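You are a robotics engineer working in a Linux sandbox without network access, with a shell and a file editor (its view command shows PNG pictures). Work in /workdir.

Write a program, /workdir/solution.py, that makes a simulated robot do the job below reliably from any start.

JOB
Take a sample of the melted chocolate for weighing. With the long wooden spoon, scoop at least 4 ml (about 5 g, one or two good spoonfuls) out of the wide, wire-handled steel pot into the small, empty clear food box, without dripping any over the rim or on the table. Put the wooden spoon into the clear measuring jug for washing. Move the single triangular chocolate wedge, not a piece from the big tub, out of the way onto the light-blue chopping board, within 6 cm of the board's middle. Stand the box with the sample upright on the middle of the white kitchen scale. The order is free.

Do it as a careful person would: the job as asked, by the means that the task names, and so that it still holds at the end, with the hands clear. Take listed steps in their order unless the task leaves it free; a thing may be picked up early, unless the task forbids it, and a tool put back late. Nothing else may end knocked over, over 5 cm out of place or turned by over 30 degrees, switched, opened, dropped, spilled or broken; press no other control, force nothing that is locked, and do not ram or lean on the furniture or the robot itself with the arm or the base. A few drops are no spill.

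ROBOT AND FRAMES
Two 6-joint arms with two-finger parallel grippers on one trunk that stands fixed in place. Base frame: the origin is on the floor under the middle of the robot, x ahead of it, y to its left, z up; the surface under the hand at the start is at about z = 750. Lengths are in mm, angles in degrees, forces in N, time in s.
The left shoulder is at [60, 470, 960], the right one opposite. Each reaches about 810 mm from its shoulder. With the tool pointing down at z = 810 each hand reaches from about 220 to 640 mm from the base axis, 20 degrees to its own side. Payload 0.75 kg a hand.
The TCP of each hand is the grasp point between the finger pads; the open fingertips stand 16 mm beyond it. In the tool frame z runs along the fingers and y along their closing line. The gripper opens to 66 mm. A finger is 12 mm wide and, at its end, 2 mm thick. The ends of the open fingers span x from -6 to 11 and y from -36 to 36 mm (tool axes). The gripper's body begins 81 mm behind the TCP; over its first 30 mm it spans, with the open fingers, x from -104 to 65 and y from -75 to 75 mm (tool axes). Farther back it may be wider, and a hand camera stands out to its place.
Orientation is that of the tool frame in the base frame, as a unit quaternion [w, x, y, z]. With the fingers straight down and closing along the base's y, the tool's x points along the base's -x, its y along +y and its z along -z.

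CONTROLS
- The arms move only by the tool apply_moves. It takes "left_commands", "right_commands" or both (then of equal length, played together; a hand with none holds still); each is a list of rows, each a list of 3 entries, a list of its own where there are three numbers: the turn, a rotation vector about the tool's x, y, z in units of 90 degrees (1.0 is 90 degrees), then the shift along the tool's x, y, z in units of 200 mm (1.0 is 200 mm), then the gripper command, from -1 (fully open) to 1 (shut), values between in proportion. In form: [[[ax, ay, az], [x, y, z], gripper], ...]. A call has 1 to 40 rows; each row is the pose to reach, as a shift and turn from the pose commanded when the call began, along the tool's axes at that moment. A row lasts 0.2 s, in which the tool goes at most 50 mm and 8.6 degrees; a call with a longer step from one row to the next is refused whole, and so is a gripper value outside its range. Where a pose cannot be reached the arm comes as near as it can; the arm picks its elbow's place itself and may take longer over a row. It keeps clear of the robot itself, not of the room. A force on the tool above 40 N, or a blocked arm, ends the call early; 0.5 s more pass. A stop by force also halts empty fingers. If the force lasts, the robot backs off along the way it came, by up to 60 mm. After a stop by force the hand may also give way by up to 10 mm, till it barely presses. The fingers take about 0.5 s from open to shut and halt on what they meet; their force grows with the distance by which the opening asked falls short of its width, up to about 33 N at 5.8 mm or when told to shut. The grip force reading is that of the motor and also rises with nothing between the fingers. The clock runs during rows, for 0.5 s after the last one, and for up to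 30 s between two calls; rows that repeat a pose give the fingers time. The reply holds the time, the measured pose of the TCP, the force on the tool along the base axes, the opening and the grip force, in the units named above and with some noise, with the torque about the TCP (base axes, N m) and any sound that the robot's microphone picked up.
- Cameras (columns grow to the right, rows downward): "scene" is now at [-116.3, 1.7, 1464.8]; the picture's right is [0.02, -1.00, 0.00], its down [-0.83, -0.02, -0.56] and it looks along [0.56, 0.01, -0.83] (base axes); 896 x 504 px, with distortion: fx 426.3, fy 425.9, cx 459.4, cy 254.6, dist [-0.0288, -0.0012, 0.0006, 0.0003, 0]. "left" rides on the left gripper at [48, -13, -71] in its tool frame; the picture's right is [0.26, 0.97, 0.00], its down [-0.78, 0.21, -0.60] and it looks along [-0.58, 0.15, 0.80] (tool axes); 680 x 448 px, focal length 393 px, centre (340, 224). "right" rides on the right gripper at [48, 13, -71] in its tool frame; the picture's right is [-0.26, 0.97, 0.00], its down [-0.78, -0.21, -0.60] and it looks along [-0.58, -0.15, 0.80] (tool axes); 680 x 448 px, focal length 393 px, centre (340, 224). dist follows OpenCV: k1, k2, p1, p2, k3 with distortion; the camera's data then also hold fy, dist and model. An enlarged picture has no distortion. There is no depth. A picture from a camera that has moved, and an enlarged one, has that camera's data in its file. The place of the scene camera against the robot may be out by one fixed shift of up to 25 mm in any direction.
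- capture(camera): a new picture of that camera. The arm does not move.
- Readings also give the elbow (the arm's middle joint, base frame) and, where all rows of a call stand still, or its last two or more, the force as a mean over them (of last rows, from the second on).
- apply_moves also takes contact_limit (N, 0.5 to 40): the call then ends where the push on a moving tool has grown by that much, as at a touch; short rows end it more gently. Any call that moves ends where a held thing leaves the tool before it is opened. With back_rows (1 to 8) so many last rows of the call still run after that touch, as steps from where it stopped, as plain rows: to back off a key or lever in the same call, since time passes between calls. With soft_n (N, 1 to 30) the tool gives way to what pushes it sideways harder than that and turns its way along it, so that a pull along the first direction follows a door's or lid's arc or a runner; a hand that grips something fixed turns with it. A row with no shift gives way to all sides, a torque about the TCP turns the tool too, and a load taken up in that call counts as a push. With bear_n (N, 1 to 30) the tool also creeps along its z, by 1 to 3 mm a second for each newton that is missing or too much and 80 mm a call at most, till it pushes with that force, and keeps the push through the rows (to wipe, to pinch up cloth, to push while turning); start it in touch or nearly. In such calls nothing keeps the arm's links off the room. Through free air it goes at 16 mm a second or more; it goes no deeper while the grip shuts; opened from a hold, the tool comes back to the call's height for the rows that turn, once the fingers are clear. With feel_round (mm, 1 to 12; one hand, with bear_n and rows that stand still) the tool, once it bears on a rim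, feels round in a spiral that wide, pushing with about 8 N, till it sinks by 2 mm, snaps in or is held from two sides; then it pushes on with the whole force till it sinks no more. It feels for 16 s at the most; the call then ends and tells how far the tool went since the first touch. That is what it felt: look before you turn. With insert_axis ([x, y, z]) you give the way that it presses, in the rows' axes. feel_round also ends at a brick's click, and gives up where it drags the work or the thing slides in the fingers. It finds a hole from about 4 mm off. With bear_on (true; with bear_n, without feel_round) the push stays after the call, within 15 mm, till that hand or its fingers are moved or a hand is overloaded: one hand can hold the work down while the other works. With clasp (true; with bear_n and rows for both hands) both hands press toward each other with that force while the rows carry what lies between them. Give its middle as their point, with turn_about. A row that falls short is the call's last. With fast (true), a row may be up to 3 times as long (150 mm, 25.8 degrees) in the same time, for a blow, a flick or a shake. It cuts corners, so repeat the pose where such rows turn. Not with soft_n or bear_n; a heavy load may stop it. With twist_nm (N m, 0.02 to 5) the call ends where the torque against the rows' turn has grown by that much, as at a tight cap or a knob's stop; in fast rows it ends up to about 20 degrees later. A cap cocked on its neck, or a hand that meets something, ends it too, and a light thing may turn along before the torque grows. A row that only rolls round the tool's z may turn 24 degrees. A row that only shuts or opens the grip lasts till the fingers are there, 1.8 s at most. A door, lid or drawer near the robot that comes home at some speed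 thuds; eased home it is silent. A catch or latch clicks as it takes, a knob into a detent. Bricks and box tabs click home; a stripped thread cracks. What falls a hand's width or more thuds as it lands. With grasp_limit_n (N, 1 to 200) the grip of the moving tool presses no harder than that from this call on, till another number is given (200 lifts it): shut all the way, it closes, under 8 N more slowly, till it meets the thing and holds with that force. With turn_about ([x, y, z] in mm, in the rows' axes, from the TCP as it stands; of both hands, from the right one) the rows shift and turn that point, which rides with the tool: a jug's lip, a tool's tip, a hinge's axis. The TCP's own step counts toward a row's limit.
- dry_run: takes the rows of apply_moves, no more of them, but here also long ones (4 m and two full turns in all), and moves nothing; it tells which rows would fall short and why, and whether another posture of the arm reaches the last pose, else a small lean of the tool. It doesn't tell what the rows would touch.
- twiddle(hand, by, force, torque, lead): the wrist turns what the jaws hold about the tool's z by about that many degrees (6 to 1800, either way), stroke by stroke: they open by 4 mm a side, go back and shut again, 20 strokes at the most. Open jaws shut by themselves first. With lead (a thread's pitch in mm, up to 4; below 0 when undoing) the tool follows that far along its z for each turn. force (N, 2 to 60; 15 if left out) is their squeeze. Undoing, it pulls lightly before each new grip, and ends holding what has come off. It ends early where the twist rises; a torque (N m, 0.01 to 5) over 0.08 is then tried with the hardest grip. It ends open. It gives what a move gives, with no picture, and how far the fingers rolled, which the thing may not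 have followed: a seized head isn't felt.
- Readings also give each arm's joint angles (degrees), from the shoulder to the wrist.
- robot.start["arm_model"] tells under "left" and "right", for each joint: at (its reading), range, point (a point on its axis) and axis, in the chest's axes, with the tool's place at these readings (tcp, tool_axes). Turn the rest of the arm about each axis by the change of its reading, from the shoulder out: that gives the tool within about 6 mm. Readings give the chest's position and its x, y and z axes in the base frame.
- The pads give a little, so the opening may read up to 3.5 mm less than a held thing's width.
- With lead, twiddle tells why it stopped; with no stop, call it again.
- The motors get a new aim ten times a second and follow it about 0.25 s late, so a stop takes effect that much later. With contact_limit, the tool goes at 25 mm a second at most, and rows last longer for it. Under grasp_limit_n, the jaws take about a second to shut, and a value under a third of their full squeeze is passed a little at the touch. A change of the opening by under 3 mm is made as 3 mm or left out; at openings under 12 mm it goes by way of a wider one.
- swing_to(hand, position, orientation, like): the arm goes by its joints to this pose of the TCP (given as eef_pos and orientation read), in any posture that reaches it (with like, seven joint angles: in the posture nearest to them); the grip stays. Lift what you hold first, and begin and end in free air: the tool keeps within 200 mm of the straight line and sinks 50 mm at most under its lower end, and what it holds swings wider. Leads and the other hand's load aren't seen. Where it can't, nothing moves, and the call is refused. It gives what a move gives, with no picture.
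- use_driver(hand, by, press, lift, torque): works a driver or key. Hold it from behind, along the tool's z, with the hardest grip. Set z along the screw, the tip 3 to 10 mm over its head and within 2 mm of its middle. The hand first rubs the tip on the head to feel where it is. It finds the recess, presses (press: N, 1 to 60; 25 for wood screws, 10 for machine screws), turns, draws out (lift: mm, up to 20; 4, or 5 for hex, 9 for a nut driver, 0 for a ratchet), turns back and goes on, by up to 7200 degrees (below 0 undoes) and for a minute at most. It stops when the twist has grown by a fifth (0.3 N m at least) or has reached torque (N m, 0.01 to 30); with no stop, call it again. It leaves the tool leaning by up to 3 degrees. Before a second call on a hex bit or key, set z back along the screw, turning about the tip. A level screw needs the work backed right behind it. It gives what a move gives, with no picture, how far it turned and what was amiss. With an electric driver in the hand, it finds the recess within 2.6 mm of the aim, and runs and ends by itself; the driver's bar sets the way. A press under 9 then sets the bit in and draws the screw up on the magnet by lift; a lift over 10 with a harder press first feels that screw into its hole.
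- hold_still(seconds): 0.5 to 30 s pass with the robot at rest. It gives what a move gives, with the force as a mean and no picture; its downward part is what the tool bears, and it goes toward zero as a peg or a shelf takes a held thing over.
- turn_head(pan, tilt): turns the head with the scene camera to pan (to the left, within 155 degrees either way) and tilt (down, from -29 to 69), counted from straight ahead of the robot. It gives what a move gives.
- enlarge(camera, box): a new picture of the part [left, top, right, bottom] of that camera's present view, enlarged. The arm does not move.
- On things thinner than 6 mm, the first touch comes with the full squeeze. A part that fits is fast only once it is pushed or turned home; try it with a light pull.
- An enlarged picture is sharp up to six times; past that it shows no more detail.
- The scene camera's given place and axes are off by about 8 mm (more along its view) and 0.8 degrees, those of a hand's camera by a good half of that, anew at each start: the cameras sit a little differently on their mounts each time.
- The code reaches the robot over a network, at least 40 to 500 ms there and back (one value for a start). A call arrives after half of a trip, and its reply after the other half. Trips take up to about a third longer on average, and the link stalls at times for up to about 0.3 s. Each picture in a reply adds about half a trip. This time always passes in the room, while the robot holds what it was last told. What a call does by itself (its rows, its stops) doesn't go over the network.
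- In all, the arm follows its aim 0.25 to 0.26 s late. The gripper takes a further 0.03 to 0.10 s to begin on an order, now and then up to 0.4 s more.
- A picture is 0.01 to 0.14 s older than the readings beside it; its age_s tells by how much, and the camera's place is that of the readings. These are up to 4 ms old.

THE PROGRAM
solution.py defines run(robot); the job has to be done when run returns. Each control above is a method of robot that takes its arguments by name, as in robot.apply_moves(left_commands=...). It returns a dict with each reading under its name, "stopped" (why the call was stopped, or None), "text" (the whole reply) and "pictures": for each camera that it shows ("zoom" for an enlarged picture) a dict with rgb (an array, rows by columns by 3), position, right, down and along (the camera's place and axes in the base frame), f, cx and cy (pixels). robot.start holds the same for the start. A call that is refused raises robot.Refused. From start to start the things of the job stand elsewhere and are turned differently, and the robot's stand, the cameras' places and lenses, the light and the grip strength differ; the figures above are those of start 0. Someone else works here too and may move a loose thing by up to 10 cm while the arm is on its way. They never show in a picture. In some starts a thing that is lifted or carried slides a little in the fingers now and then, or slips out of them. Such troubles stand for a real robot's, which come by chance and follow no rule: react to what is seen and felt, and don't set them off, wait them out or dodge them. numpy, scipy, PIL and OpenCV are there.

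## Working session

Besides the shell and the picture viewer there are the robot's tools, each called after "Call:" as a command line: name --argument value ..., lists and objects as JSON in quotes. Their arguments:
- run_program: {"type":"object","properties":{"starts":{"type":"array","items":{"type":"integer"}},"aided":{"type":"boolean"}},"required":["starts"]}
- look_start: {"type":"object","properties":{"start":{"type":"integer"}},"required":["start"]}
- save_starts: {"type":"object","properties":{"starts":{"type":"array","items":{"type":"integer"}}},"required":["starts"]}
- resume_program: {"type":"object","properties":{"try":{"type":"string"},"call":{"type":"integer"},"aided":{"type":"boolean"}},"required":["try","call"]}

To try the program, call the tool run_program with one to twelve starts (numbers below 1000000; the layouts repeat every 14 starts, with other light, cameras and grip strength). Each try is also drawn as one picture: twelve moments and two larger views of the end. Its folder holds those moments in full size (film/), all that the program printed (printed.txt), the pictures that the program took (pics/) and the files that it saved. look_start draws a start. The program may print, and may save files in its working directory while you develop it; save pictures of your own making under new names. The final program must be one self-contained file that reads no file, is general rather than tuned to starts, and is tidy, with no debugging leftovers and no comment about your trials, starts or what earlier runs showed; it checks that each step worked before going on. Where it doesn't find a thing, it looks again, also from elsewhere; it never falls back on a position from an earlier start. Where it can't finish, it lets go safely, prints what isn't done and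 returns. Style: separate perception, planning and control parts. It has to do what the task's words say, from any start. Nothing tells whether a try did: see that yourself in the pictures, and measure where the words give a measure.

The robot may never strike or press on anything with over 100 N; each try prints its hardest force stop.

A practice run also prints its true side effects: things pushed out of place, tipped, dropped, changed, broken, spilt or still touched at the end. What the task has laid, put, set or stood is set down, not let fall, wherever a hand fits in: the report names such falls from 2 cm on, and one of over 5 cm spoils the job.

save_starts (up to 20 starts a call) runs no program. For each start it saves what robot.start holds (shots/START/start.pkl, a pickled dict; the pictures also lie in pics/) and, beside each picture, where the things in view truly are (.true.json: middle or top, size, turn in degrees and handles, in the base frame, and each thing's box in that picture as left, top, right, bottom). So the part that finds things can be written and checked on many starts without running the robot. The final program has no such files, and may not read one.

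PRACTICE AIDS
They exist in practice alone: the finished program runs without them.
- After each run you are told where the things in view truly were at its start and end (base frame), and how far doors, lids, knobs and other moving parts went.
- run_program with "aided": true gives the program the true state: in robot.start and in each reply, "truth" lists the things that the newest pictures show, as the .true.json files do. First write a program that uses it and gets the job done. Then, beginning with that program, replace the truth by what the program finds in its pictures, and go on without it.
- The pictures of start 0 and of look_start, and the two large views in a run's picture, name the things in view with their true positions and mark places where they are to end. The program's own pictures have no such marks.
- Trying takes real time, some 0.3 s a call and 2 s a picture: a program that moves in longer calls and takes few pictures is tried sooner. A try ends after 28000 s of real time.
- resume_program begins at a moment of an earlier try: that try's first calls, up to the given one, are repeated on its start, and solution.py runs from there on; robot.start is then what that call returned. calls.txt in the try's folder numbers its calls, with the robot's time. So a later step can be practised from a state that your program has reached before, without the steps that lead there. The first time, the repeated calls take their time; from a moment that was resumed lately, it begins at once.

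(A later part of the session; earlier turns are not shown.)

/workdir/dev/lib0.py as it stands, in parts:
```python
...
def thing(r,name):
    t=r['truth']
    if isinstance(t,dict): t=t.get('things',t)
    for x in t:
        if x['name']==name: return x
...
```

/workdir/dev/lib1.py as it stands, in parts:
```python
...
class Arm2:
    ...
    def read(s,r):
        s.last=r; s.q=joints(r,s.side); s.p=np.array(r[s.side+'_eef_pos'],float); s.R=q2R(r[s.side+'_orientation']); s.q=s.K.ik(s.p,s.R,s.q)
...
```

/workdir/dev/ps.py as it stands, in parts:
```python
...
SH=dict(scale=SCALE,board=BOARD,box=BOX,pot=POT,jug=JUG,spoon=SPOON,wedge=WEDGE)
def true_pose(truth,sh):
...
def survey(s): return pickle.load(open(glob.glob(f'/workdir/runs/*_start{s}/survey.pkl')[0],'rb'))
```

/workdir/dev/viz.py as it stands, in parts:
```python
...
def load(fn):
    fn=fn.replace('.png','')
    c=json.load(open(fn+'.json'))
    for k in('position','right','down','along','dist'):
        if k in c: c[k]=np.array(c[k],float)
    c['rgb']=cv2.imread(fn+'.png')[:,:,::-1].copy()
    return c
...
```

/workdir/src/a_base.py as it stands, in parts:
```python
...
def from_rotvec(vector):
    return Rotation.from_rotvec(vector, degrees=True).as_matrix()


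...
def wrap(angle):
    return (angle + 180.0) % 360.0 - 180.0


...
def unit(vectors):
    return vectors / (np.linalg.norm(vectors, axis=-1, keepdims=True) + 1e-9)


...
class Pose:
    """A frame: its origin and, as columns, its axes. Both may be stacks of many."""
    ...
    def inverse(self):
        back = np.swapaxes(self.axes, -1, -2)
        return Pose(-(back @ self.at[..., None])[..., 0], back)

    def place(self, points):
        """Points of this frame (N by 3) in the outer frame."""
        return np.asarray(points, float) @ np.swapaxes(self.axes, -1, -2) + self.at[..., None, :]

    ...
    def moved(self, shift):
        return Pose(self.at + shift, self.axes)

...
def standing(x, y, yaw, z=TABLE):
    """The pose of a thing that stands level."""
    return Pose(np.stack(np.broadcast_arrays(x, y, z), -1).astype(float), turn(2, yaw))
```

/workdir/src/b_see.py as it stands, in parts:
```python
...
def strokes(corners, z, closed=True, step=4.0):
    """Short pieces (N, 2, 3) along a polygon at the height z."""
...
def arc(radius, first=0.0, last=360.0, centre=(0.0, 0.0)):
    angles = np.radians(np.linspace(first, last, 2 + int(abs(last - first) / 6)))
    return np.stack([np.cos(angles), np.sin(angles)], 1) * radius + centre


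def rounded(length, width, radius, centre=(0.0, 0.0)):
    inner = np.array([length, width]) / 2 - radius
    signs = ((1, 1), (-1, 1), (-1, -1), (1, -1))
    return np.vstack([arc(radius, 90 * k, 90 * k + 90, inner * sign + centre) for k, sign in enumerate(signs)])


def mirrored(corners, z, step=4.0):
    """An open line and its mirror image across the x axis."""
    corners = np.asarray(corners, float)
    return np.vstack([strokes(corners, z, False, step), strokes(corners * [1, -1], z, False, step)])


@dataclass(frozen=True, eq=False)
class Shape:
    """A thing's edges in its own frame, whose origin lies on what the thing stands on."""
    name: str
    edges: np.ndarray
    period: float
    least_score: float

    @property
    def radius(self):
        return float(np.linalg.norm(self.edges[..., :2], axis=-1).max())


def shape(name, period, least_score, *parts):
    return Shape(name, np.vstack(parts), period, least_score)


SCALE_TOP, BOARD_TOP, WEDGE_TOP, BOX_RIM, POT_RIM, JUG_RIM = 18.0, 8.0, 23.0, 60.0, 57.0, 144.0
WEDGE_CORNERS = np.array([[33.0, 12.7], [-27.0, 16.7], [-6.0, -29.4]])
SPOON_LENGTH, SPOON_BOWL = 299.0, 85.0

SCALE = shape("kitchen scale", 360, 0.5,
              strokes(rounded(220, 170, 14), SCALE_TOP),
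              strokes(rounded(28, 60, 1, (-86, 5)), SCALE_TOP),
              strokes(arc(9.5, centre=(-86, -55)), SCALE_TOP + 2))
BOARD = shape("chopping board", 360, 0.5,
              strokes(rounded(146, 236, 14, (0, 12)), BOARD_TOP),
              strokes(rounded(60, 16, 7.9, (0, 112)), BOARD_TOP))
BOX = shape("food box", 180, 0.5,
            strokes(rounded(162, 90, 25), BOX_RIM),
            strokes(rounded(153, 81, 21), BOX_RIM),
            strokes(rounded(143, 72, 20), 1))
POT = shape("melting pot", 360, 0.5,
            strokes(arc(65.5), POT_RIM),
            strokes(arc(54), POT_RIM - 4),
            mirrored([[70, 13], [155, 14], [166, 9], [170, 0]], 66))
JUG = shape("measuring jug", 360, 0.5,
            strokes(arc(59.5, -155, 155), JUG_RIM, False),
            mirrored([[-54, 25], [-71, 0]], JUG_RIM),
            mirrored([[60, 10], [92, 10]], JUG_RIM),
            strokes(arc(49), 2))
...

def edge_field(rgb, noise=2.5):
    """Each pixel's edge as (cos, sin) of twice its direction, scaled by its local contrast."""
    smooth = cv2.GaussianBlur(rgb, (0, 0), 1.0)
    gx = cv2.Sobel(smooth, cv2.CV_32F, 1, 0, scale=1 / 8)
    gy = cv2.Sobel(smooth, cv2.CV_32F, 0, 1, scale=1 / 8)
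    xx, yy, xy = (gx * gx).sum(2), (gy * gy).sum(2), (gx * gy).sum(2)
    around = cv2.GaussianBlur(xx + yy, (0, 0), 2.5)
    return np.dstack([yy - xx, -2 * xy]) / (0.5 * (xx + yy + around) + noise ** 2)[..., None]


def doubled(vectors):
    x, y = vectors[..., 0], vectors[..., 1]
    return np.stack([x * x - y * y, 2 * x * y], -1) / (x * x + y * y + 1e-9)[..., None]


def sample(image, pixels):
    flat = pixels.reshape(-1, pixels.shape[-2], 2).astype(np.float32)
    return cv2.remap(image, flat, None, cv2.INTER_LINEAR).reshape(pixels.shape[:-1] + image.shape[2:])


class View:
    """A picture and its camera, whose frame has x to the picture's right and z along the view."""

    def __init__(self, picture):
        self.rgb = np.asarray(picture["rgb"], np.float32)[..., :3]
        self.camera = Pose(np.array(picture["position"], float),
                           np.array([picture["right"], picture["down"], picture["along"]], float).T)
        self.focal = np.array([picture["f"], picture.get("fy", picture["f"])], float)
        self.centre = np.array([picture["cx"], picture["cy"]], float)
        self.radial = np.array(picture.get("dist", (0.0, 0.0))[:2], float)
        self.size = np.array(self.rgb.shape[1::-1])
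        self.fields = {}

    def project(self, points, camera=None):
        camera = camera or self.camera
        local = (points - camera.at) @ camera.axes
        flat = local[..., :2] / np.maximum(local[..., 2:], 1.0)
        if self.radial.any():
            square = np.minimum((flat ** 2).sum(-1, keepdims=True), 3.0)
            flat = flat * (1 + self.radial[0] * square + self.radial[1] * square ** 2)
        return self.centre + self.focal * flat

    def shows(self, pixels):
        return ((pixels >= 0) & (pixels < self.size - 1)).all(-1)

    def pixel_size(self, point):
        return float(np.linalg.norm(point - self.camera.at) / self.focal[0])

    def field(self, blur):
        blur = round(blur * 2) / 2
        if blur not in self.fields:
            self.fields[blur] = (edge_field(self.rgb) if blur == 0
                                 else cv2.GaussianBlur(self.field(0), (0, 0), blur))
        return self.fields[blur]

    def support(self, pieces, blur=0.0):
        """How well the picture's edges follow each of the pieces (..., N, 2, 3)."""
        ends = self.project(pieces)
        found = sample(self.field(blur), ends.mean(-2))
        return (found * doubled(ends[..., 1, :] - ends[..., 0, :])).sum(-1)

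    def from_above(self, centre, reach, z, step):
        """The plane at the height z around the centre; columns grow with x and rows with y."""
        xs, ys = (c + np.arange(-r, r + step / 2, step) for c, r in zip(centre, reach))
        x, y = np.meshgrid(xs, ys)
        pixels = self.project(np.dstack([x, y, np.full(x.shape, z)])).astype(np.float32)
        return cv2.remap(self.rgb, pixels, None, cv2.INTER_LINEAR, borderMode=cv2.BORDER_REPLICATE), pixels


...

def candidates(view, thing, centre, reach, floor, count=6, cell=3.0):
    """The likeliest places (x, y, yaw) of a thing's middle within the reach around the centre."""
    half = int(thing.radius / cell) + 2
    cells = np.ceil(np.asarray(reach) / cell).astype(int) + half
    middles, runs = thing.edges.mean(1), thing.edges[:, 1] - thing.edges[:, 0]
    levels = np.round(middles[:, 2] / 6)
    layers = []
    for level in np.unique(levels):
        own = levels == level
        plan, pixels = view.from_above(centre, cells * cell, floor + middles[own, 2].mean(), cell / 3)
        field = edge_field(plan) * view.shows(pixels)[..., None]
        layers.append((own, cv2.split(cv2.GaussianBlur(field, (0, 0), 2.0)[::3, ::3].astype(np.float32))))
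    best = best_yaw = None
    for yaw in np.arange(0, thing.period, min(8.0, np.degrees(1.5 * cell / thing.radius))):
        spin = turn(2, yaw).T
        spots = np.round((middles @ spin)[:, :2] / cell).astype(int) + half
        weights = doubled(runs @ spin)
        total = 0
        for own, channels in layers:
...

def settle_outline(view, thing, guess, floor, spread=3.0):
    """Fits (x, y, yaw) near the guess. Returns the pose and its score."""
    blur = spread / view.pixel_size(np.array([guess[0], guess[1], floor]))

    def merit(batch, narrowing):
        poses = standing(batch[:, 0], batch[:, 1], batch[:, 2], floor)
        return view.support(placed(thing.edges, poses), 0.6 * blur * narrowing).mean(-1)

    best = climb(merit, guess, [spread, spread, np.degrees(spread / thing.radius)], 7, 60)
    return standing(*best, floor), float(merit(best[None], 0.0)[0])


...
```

View /tmp/m.png

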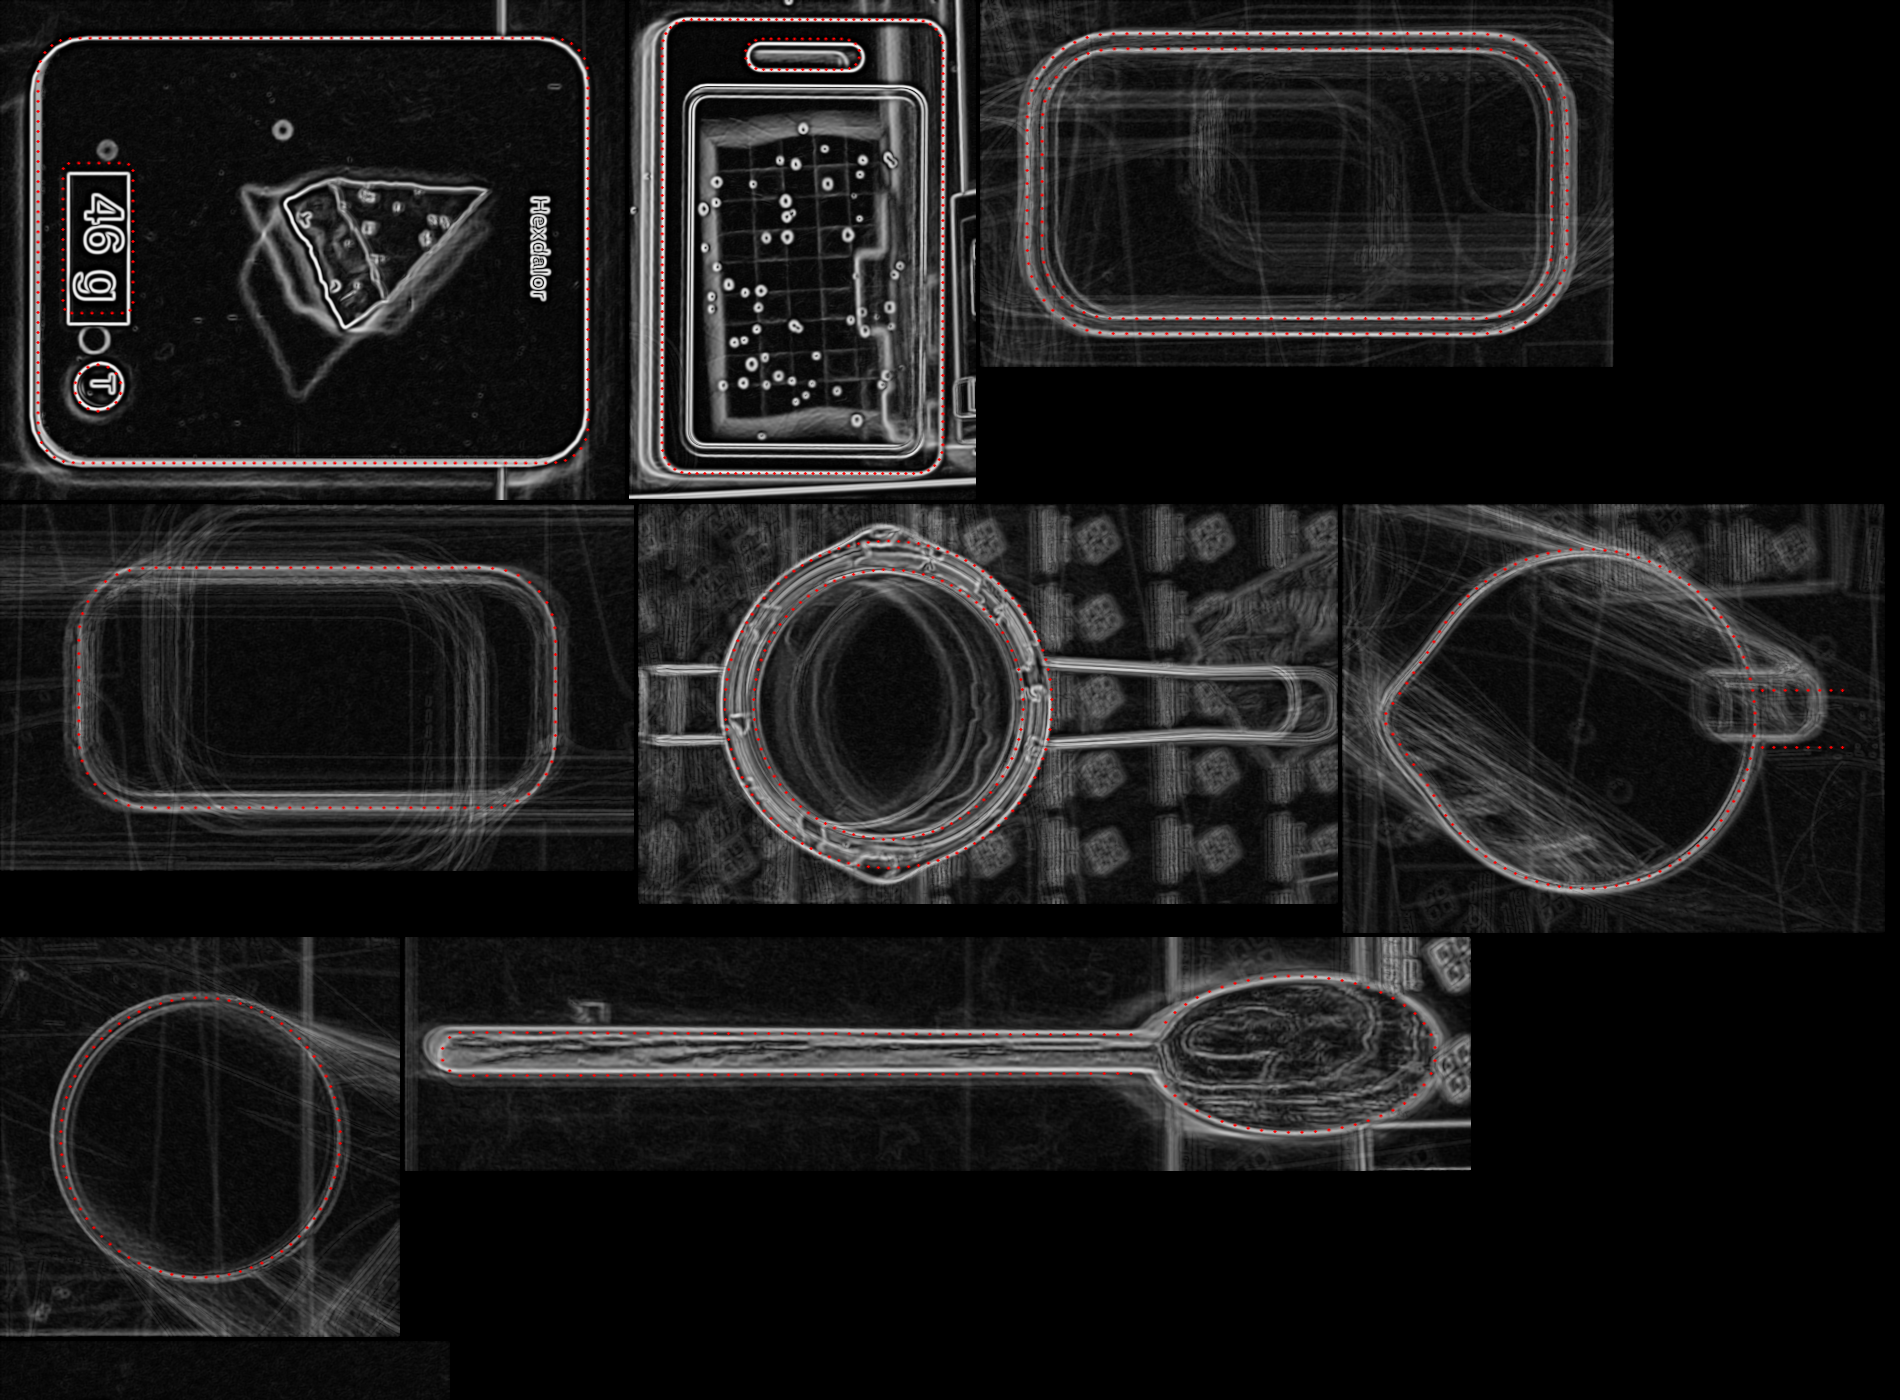

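```bash
cd /workdir; python3 - <<'E'
import re
s=open('src/b_see.py').read()
a=s.index('@dataclass(frozen=True, eq=False)\nclass Shape'); b=s.index('def edge_field')
s=s[:a]+'''@dataclass(frozen=True, eq=False)
class Shape:
    """A thing in its own frame, whose origin lies on what the thing stands on.

    edges are what a camera sees of it. solids are the upright rounded blocks that enclose it:
    middle x, length, width, corner radius, height. period is the turn after which it looks the same.
    """
    name: str
    period: float
    least_score: float
    solids: tuple
    edges: np.ndarray

    @property
    def radius(self):
        return float(np.linalg.norm(self.edges[..., :2], axis=-1).max())


SCALE_TOP, BOARD_TOP, WEDGE_TOP, BOX_RIM, POT_RIM, JUG_RIM = 18.0, 8.0, 23.0, 60.0, 57.0, 144.0
WEDGE_CORNERS = np.array([[33.0, 12.7], [-27.0, 16.7], [-6.0, -29.4]])
SPOON_TIP, SPOON_AXIS, SPOON_LIP = 149.5, 6.0, 13.0
SPOON_BOWL, SPOON_BOWL_HALF = 107.0, np.array([42.5, 23.5])

SCALE = Shape("kitchen scale", 360, 0.8, ((0, 220, 170, 19, 21),), np.vstack([
    strokes(rounded(221, 170, 19), SCALE_TOP - 1),
    strokes(rounded(25, 61, 1, (-85.5, 0.5)), SCALE_TOP),
    strokes(arc(9.5, centre=(-86, -54.5)), SCALE_TOP + 2)]))
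BOARD = Shape("chopping board", 360, 0.75, ((0, 146, 260, 14, 8),), np.vstack([
    strokes(rounded(146, 236, 14, (1, 12)), BOARD_TOP),
    strokes(rounded(126, 191, 12, (2, -1)), BOARD_TOP),
    strokes(rounded(60, 14, 6.9, (2, 110.5)), BOARD_TOP)]))
BOX = Shape("food box", 180, 0.62, ((0, 162, 90, 25, 61),), np.vstack([
    strokes(rounded(162, 90, 25), BOX_RIM),
    strokes(rounded(153, 81, 21), BOX_RIM),
    strokes(rounded(143, 72, 20), 1)]))
POT = Shape("melting pot", 360, 0.55,
            ((0, 140, 140, 70, 58), (118, 110, 38, 12, 69), (-80, 34, 34, 3, 60)), np.vstack([
    mirrored(np.vstack([arc(65.5, 0, 72), [[0, 71]], arc(65.5, 108, 180)]), POT_RIM),
    strokes(arc(53.5), POT_RIM - 3),
    mirrored([[68, 18.5], [130, 14], [160, 13.5], [168, 7], [169, 0]], 63),
    mirrored([[68, 15], [130, 10.5], [158, 10]], 63),
    mirrored([[-68, 16], [-92, 16]], POT_RIM)]))
JUG = Shape("measuring jug", 360, 0.55,
            ((0, 122, 122, 61, 145), (70, 64, 28, 8, 145), (-55, 34, 30, 14, 145)), np.vstack([
    mirrored(np.vstack([arc(59.5, 0, 140), [[-69, 7], [-71, 0]]]), JUG_RIM),
    mirrored([[55, 11], [82, 11]], JUG_RIM - 5),
    strokes(arc(49.5), 2)]))
SPOON = Shape("wooden spoon", 360, 0.9, ((0, 299, 14, 7, 13), (107, 85, 48, 24, 16)), np.vstack([
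    strokes(arc(SPOON_BOWL_HALF, -160, 160, (SPOON_BOWL, 0)), SPOON_LIP, False),
    mirrored([[60, 5.8], [-146, 6.5], [-SPOON_TIP, 0]], SPOON_AXIS)]))
WEDGE = Shape("chocolate wedge", 360, 0.9, ((0, 66, 66, 33, 23),), strokes(WEDGE_CORNERS, WEDGE_TOP, step=2))


'''+s[b:]
a=s.index('class View:'); b=s.index('def candidates')
s=s[:a]+'''class View:
    """A picture and its camera, whose frame has x to the picture's right and z along the view."""

    def __init__(self, picture, shift=0.0):
        self.rgb = np.ascontiguousarray(np.asarray(picture["rgb"], np.float32)[..., :3])
        self.camera = Pose(np.array(picture["position"], float) + shift,
                           np.array([picture["right"], picture["down"], picture["along"]], float).T)
        self.focal = np.array([picture["f"], picture.get("fy", picture["f"])], float)
        self.centre = np.array([picture["cx"], picture["cy"]], float)
        self.radial = np.array(picture.get("dist", (0.0, 0.0))[:2], float)
        self.clear = np.ones(self.rgb.shape[:2], np.float32)
        self.fields = {}

    def project(self, points):
        local = (points - self.camera.at) @ self.camera.axes
        flat = local[..., :2] / np.maximum(local[..., 2:], 1.0)
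        if self.radial.any():
            square = np.minimum((flat ** 2).sum(-1, keepdims=True), 3.0)
            flat = flat * (1 + self.radial[0] * square + self.radial[1] * square ** 2)
        return self.centre + self.focal * flat

    def pixel_size(self, point):
        return float(np.linalg.norm(point - self.camera.at) / self.focal[0])

    def hide(self, balls, margin):
        """Marks what lies behind the balls (x, y, z, radius) as not to be seen."""
        for ball in balls:
            if (ball[:3] - self.camera.at) @ self.camera.axes[:, 2] > ball[3] + margin:
                u, v = np.clip(self.project(ball[:3]), -9999, 9999).astype(int)
                cv2.circle(self.clear, (int(u), int(v)), int((ball[3] + margin) / self.pixel_size(ball[:3])), 0, -1)
        self.fields = {}

    def shows(self, pieces):
        return sample(self.clear, self.project(pieces.mean(-2))) > 0.5

    def field(self, blur):
        """The edge field, blurred by about that many pixels."""
        level = 0 if blur < 0.7 else 1 + int(np.round(2 * np.log2(max(blur, 1.0))))
        if level not in self.fields:
            if level == 0:
                self.fields[0] = edge_field(self.rgb) * self.clear[..., None]
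            else:
                sigma = 2 ** ((level - 1) / 2)
                self.fields[level] = cv2.GaussianBlur(self.field(0), (0, 0), sigma) * np.hypot(1, sigma / 1.6)
        return self.fields[level]

    def support(self, pieces, blur=0.0):
        """How well the picture's edges follow each of the pieces (..., N, 2, 3)."""
        ends = self.project(pieces.reshape(-1, 3)).reshape(pieces.shape[:-1] + (2,))
        first, last = ends[..., 0, :], ends[..., 1, :]
        return (sample(self.field(blur), (first + last) / 2) * doubled(last - first)).sum(-1)

    def from_above(self, centre, reach, z, step):
        """The plane at the height z around the centre, and where it is seen. Columns go with x, rows with y."""
        x, y = np.meshgrid(*(c + np.arange(-r, r + step / 2, step) for c, r in zip(centre, reach)))
        pixels = self.project(np.dstack([x, y, np.full(x.shape, z)])).astype(np.float32)
        plan = cv2.remap(self.rgb, pixels, None, cv2.INTER_LINEAR, borderMode=cv2.BORDER_REPLICATE)
        return plan, sample(self.clear, pixels)


def placed(edges, pose):
    points = pose.place(edges.reshape(-1, 3))
    return points.reshape(points.shape[:-2] + edges.shape)


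def climb(merit, first, spread, rounds=10, count=120):
    """Cross-entropy search; merit(candidates, narrowing) rates a batch of parameter vectors."""
    rng = np.random.default_rng(0)
    mean, cover = np.array(first, float), np.diag(np.square(spread, dtype=float))
    for k in range(rounds):
        draws = rng.multivariate_normal(np.zeros(len(mean)), cover, count // 2, method="cholesky")
        batch = mean + np.vstack([draws, -draws])
        best = batch[np.argsort(merit(batch, 0.72 ** k))[-count // 6:]]
        cover = 0.7 * np.cov(best.T) + 0.3 * cover
        mean = best.mean(0)
    return mean


def best_fit(merit, spread, draws=3000, starts=4):
    """The best parameters around zero, from the likeliest of many draws. Returns them and their merit."""
    spread = np.asarray(spread, float)

    def weighed(batch, narrowing):
        return merit(batch, narrowing) - 0.006 * np.square(batch / spread).sum(1)

    batch = np.random.default_rng(0).normal(size=(draws, len(spread))) * spread
    rating = np.concatenate([weighed(part, 1.5) for part in np.array_split(batch, 1 + draws // 500)])
    fits = np.array([climb(weighed, first, 0.4 * spread, 12, 100) for first in batch[np.argsort(rating)[-starts:]]])
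    best = fits[np.argmax(weighed(fits, 0.0))]
    return best, float(merit(best[None], 0.0)[0])


'''+s[b:]
s=s.replace('''        plan, pixels = view.from_above(centre, cells * cell, floor + middles[own, 2].mean(), cell / 3)
        field = edge_field(plan) * view.shows(pixels)[..., None]''','''        plan, seen = view.from_above(centre, cells * cell, floor + middles[own, 2].mean(), cell / 3)
        field = edge_field(plan) * seen[..., None]''')
a=s.index('def settle_outline')
s=s[:a]+'''@dataclass(frozen=True, eq=False)
class Sighting:
    pose: Pose
    score: float


def settle_outline(view, thing, guess, floor, slack):
    """Fits a thing near the guess (x, y, yaw). With slack, it may lie that much nearer or farther."""
    start = np.array([guess[0], guess[1], floor])
    blur = 2.0 / view.pixel_size(start)
    nearer = (view.camera.at - start) / (view.camera.at[2] - floor)

    def poses(batch):
        return standing(batch[..., 0], batch[..., 1], batch[..., 2], floor).moved(slack * batch[..., 3:] * nearer)

    def merit(batch, narrowing):
        return view.support(placed(thing.edges, poses(batch)), blur * narrowing).mean(-1)

    best = climb(merit, (*guess, 0.0), [3, 3, np.degrees(3 / thing.radius), 1], 11 if slack else 7, 60)
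    pose = poses(best)
    seen = view.shows(placed(thing.edges, pose)).mean()
    return Sighting(pose, float(merit(best[None], 0.0)[0] / max(seen, 0.5)))


def search(view, thing, centre, reach, floor=TABLE, slack=0.0):
    """The best sighting of a thing within the reach around the centre."""
    fits = [settle_outline(view, thing, guess, floor, slack)
            for guess in candidates(view, thing, centre, reach, floor)]
    return max(fits, key=lambda fit: fit.score)


def hand_error(view, tcp, pieces, shift, shift_spread, blur):
    """Where a hand truly is, from known edges in its camera's picture.

    Returns a shift of the TCP with a turn about it, and a score. shift is the shift to be expected.
    """
    pieces = pieces[view.shows(pieces - shift)]
    if len(pieces) < 20:
        return Pose(shift, np.eye(3)), 0.0
    pieces = pieces[::1 + len(pieces) // 260]

    def merit(batch, narrowing):
        truly = Pose(tcp + shift + batch[:, :3], from_rotvec(batch[:, 3:]))
        return view.support(placed(pieces, truly.inverse()) + tcp, blur * max(narrowing, 0.16)).mean(-1)

    best, score = best_fit(merit, [*shift_spread, 3, 3, 3])
    return Pose(shift + best[:3], from_rotvec(best[3:])), score


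def spoon_outline(poses, eye):
    """The edges of the spoon in any poses, seen from the eye."""
    bowl = placed(strokes(arc(SPOON_BOWL_HALF, -160, 160, (SPOON_BOWL, 0)), SPOON_LIP - 2, False, 5), poses)
    axis = strokes([[58, 0], [-144, 0]], SPOON_AXIS, False, 6)
    middle = placed(axis, poses)
    along = poses.axes[..., None, None, :, 0]
    across = unit(np.cross(along, middle[..., :1, :1, :] - eye))
    girth = np.interp(axis[..., :1], [-144, 58], [6.5, 5.8]) * across
    return np.concatenate([bowl, middle + girth, middle - girth], -3)


def held_spoon(views, expected, grip, spread):
    """The pose of the spoon near the expected one, turning about the grip, and a score for each view."""
    masks = [view.shows(spoon_outline(expected, view.camera.at)) for view in views]

    def poses(batch):
        spin = expected.axes @ from_rotvec(batch[:, 3:]) @ expected.axes.T
        return Pose(grip + batch[:, :3] + spin @ (expected.at - grip), spin @ expected.axes)

    def scores(batch, narrowing):
        spoons = poses(batch)
        return [view.support(spoon_outline(spoons, view.camera.at)[:, mask],
                             4.0 * max(narrowing, 0.12) / view.pixel_size(expected.at)).sum(-1) / max(mask.sum(), 30)
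                if mask.any() else np.zeros(len(batch)) for view, mask in zip(views, masks)]

    best, _ = best_fit(lambda batch, narrowing: np.mean(scores(batch, narrowing), 0), spread)
    found = poses(best[None])
    return Pose(found.at[0], found.axes[0]), [float(score[0]) for score in scores(best[None], 0.0)]


'''
open('src/b_see.py','w').write(s)
E
cat > dev/t1.py <<'E'
exec(open('/workdir/dev/ps.py').read())
cal=pickle.load(open('dev/cal.pkl','rb'))
for s in range(14,26):
    D=survey(s); o=[]; t0=time.time()
    f=search(View(D['L']),SCALE,(450,200),(260,220),TABLE,12); dz=TABLE-f.pose.at[2]
    o.append(f"dz {dz:.0f} {cal[s][0][2]-D['L']['position'][2]:.0f}")
    V={k:View(D[k],dz*UP) for k in'LR'}
    for n,sh in SH.items():
        T=true_pose(D['truth'],sh); L=n in('scale','board','wedge','box')
        f=search(V['L' if L else 'R'],sh,(450,200) if L else (420,-200),(260,220),T.at[2]); p=f.pose
        o.append(f"{n[:3]}{p.at[0]-T.at[0]:4.0f}{p.at[1]-T.at[1]:4.0f}{wrap((p.yaw-T.yaw)*360/sh.period)*sh.period/360:3.0f} {f.score:.2f}")
    print(s,'|'.join(o),round(time.time()-t0))
E
python3 dev/t1.py
```

```text
14 dz -1 -2|sca  -1   7  0 1.35|boa  -1   9 -0 1.00|box   0   6  0 0.90|pot   2   8  1 0.91|jug   2   7  3 0.90|spo  -1   8  0 1.27|wed  -0   7  1 1.27 4
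15 dz -9 7|sca  15  11  1 1.30|boa  17  16 -0 1.02|box  17  12  1 0.82|pot  13  15  1 0.83|jug  15  17  3 0.82|spo  15  16  0 1.27|wed  15  11  1 1.27 4
16 dz -9 -9|sca  -6  -5  1 1.35|boa  -5  -2  0 1.01|box  -3  -6  1 1.02|pot  -4  -5  1 0.87|jug   2  -7  4 0.87|spo  -2  -5  1 1.29|wed  -5  -5  1 1.27 4
17 dz -11 -14|sca -10   4 -0 1.34|boa -12   2 -1 0.95|box -11   4 -0 1.00|pot -12   4 -0 0.93|jug -17   4  3 0.91|spo -17   5 -0 1.27|wed  -9   4 -0 1.28 4
18 dz -4 -3|sca  -2 -11 -0 1.36|boa  -1 -12 -0 1.03|box  -3 -10 -0 1.02|pot  -4 -12 -0 0.82|jug  -1 -14  3 0.86|spo  -4 -11 -0 1.30|wed  -1 -11  0 1.27 4
19 dz -19 -19|sca  -7  -4  0 1.36|boa  -6  -3  0 1.02|box  -6  -5 -0 0.91|pot  -0  -4  0 0.87|jug  -1  -7 -2 0.81|spo  -4  -4 -0 1.30|wed  -7  -4  1 1.25 4
20 dz -10 -10|sca -10   0  1 1.36|boa -10   2 -0 1.00|box  -8  -0  0 0.89|pot -10   1  1 0.89|jug  -7   1  3 0.84|spo  -6  -1  0 1.16|wed  -9   0  1 1.27 4
21 dz -16 -17|sca   2  -3 -0 1.35|boa   4  -4 -0 1.04|box   3  -3 -1 0.90|pot   3  -4 -0 0.82|jug   6  -7  2 0.83|spo   4  -6 -0 1.14|wed   3  -3  0 1.26 4
22 dz -16 -15|sca  17  -0 -0 1.35|boa  17  -2 -1 1.05|box  16  -1 -1 0.94|pot  14  -1 -0 0.86|jug  16  -3 -3 0.88|spo  14  -0 -0 1.30|wed  17  -1  0 1.28 4
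23 dz 8 6|sca   1  -0 -1 1.29|boa  -3  -2 -1 0.92|box  -1  -1 -1 1.04|pot  -4  -1  0 0.90|jug  -8   1  2 0.90|spo -10   1 -0 1.26|wed   2  -1 -0 1.28 4
24 dz -5 -4|sca  18   6  1 1.36|boa  21   9  1 1.05|box  21   6  1 1.03|pot  28   6  1 0.89|jug  30   3  4 0.87|spo  25   5  1 1.31|wed  19   6  1 1.27 4
25 dz -5 -12|sca -14  14 -0 1.30|boa -17  12 -1 0.90|box -14  13 -1 0.95|pot -14  13 -0 0.86|jug -16  12  3 0.90|spo -20  14  0 1.27|wed -13  14  0 1.25 4
```

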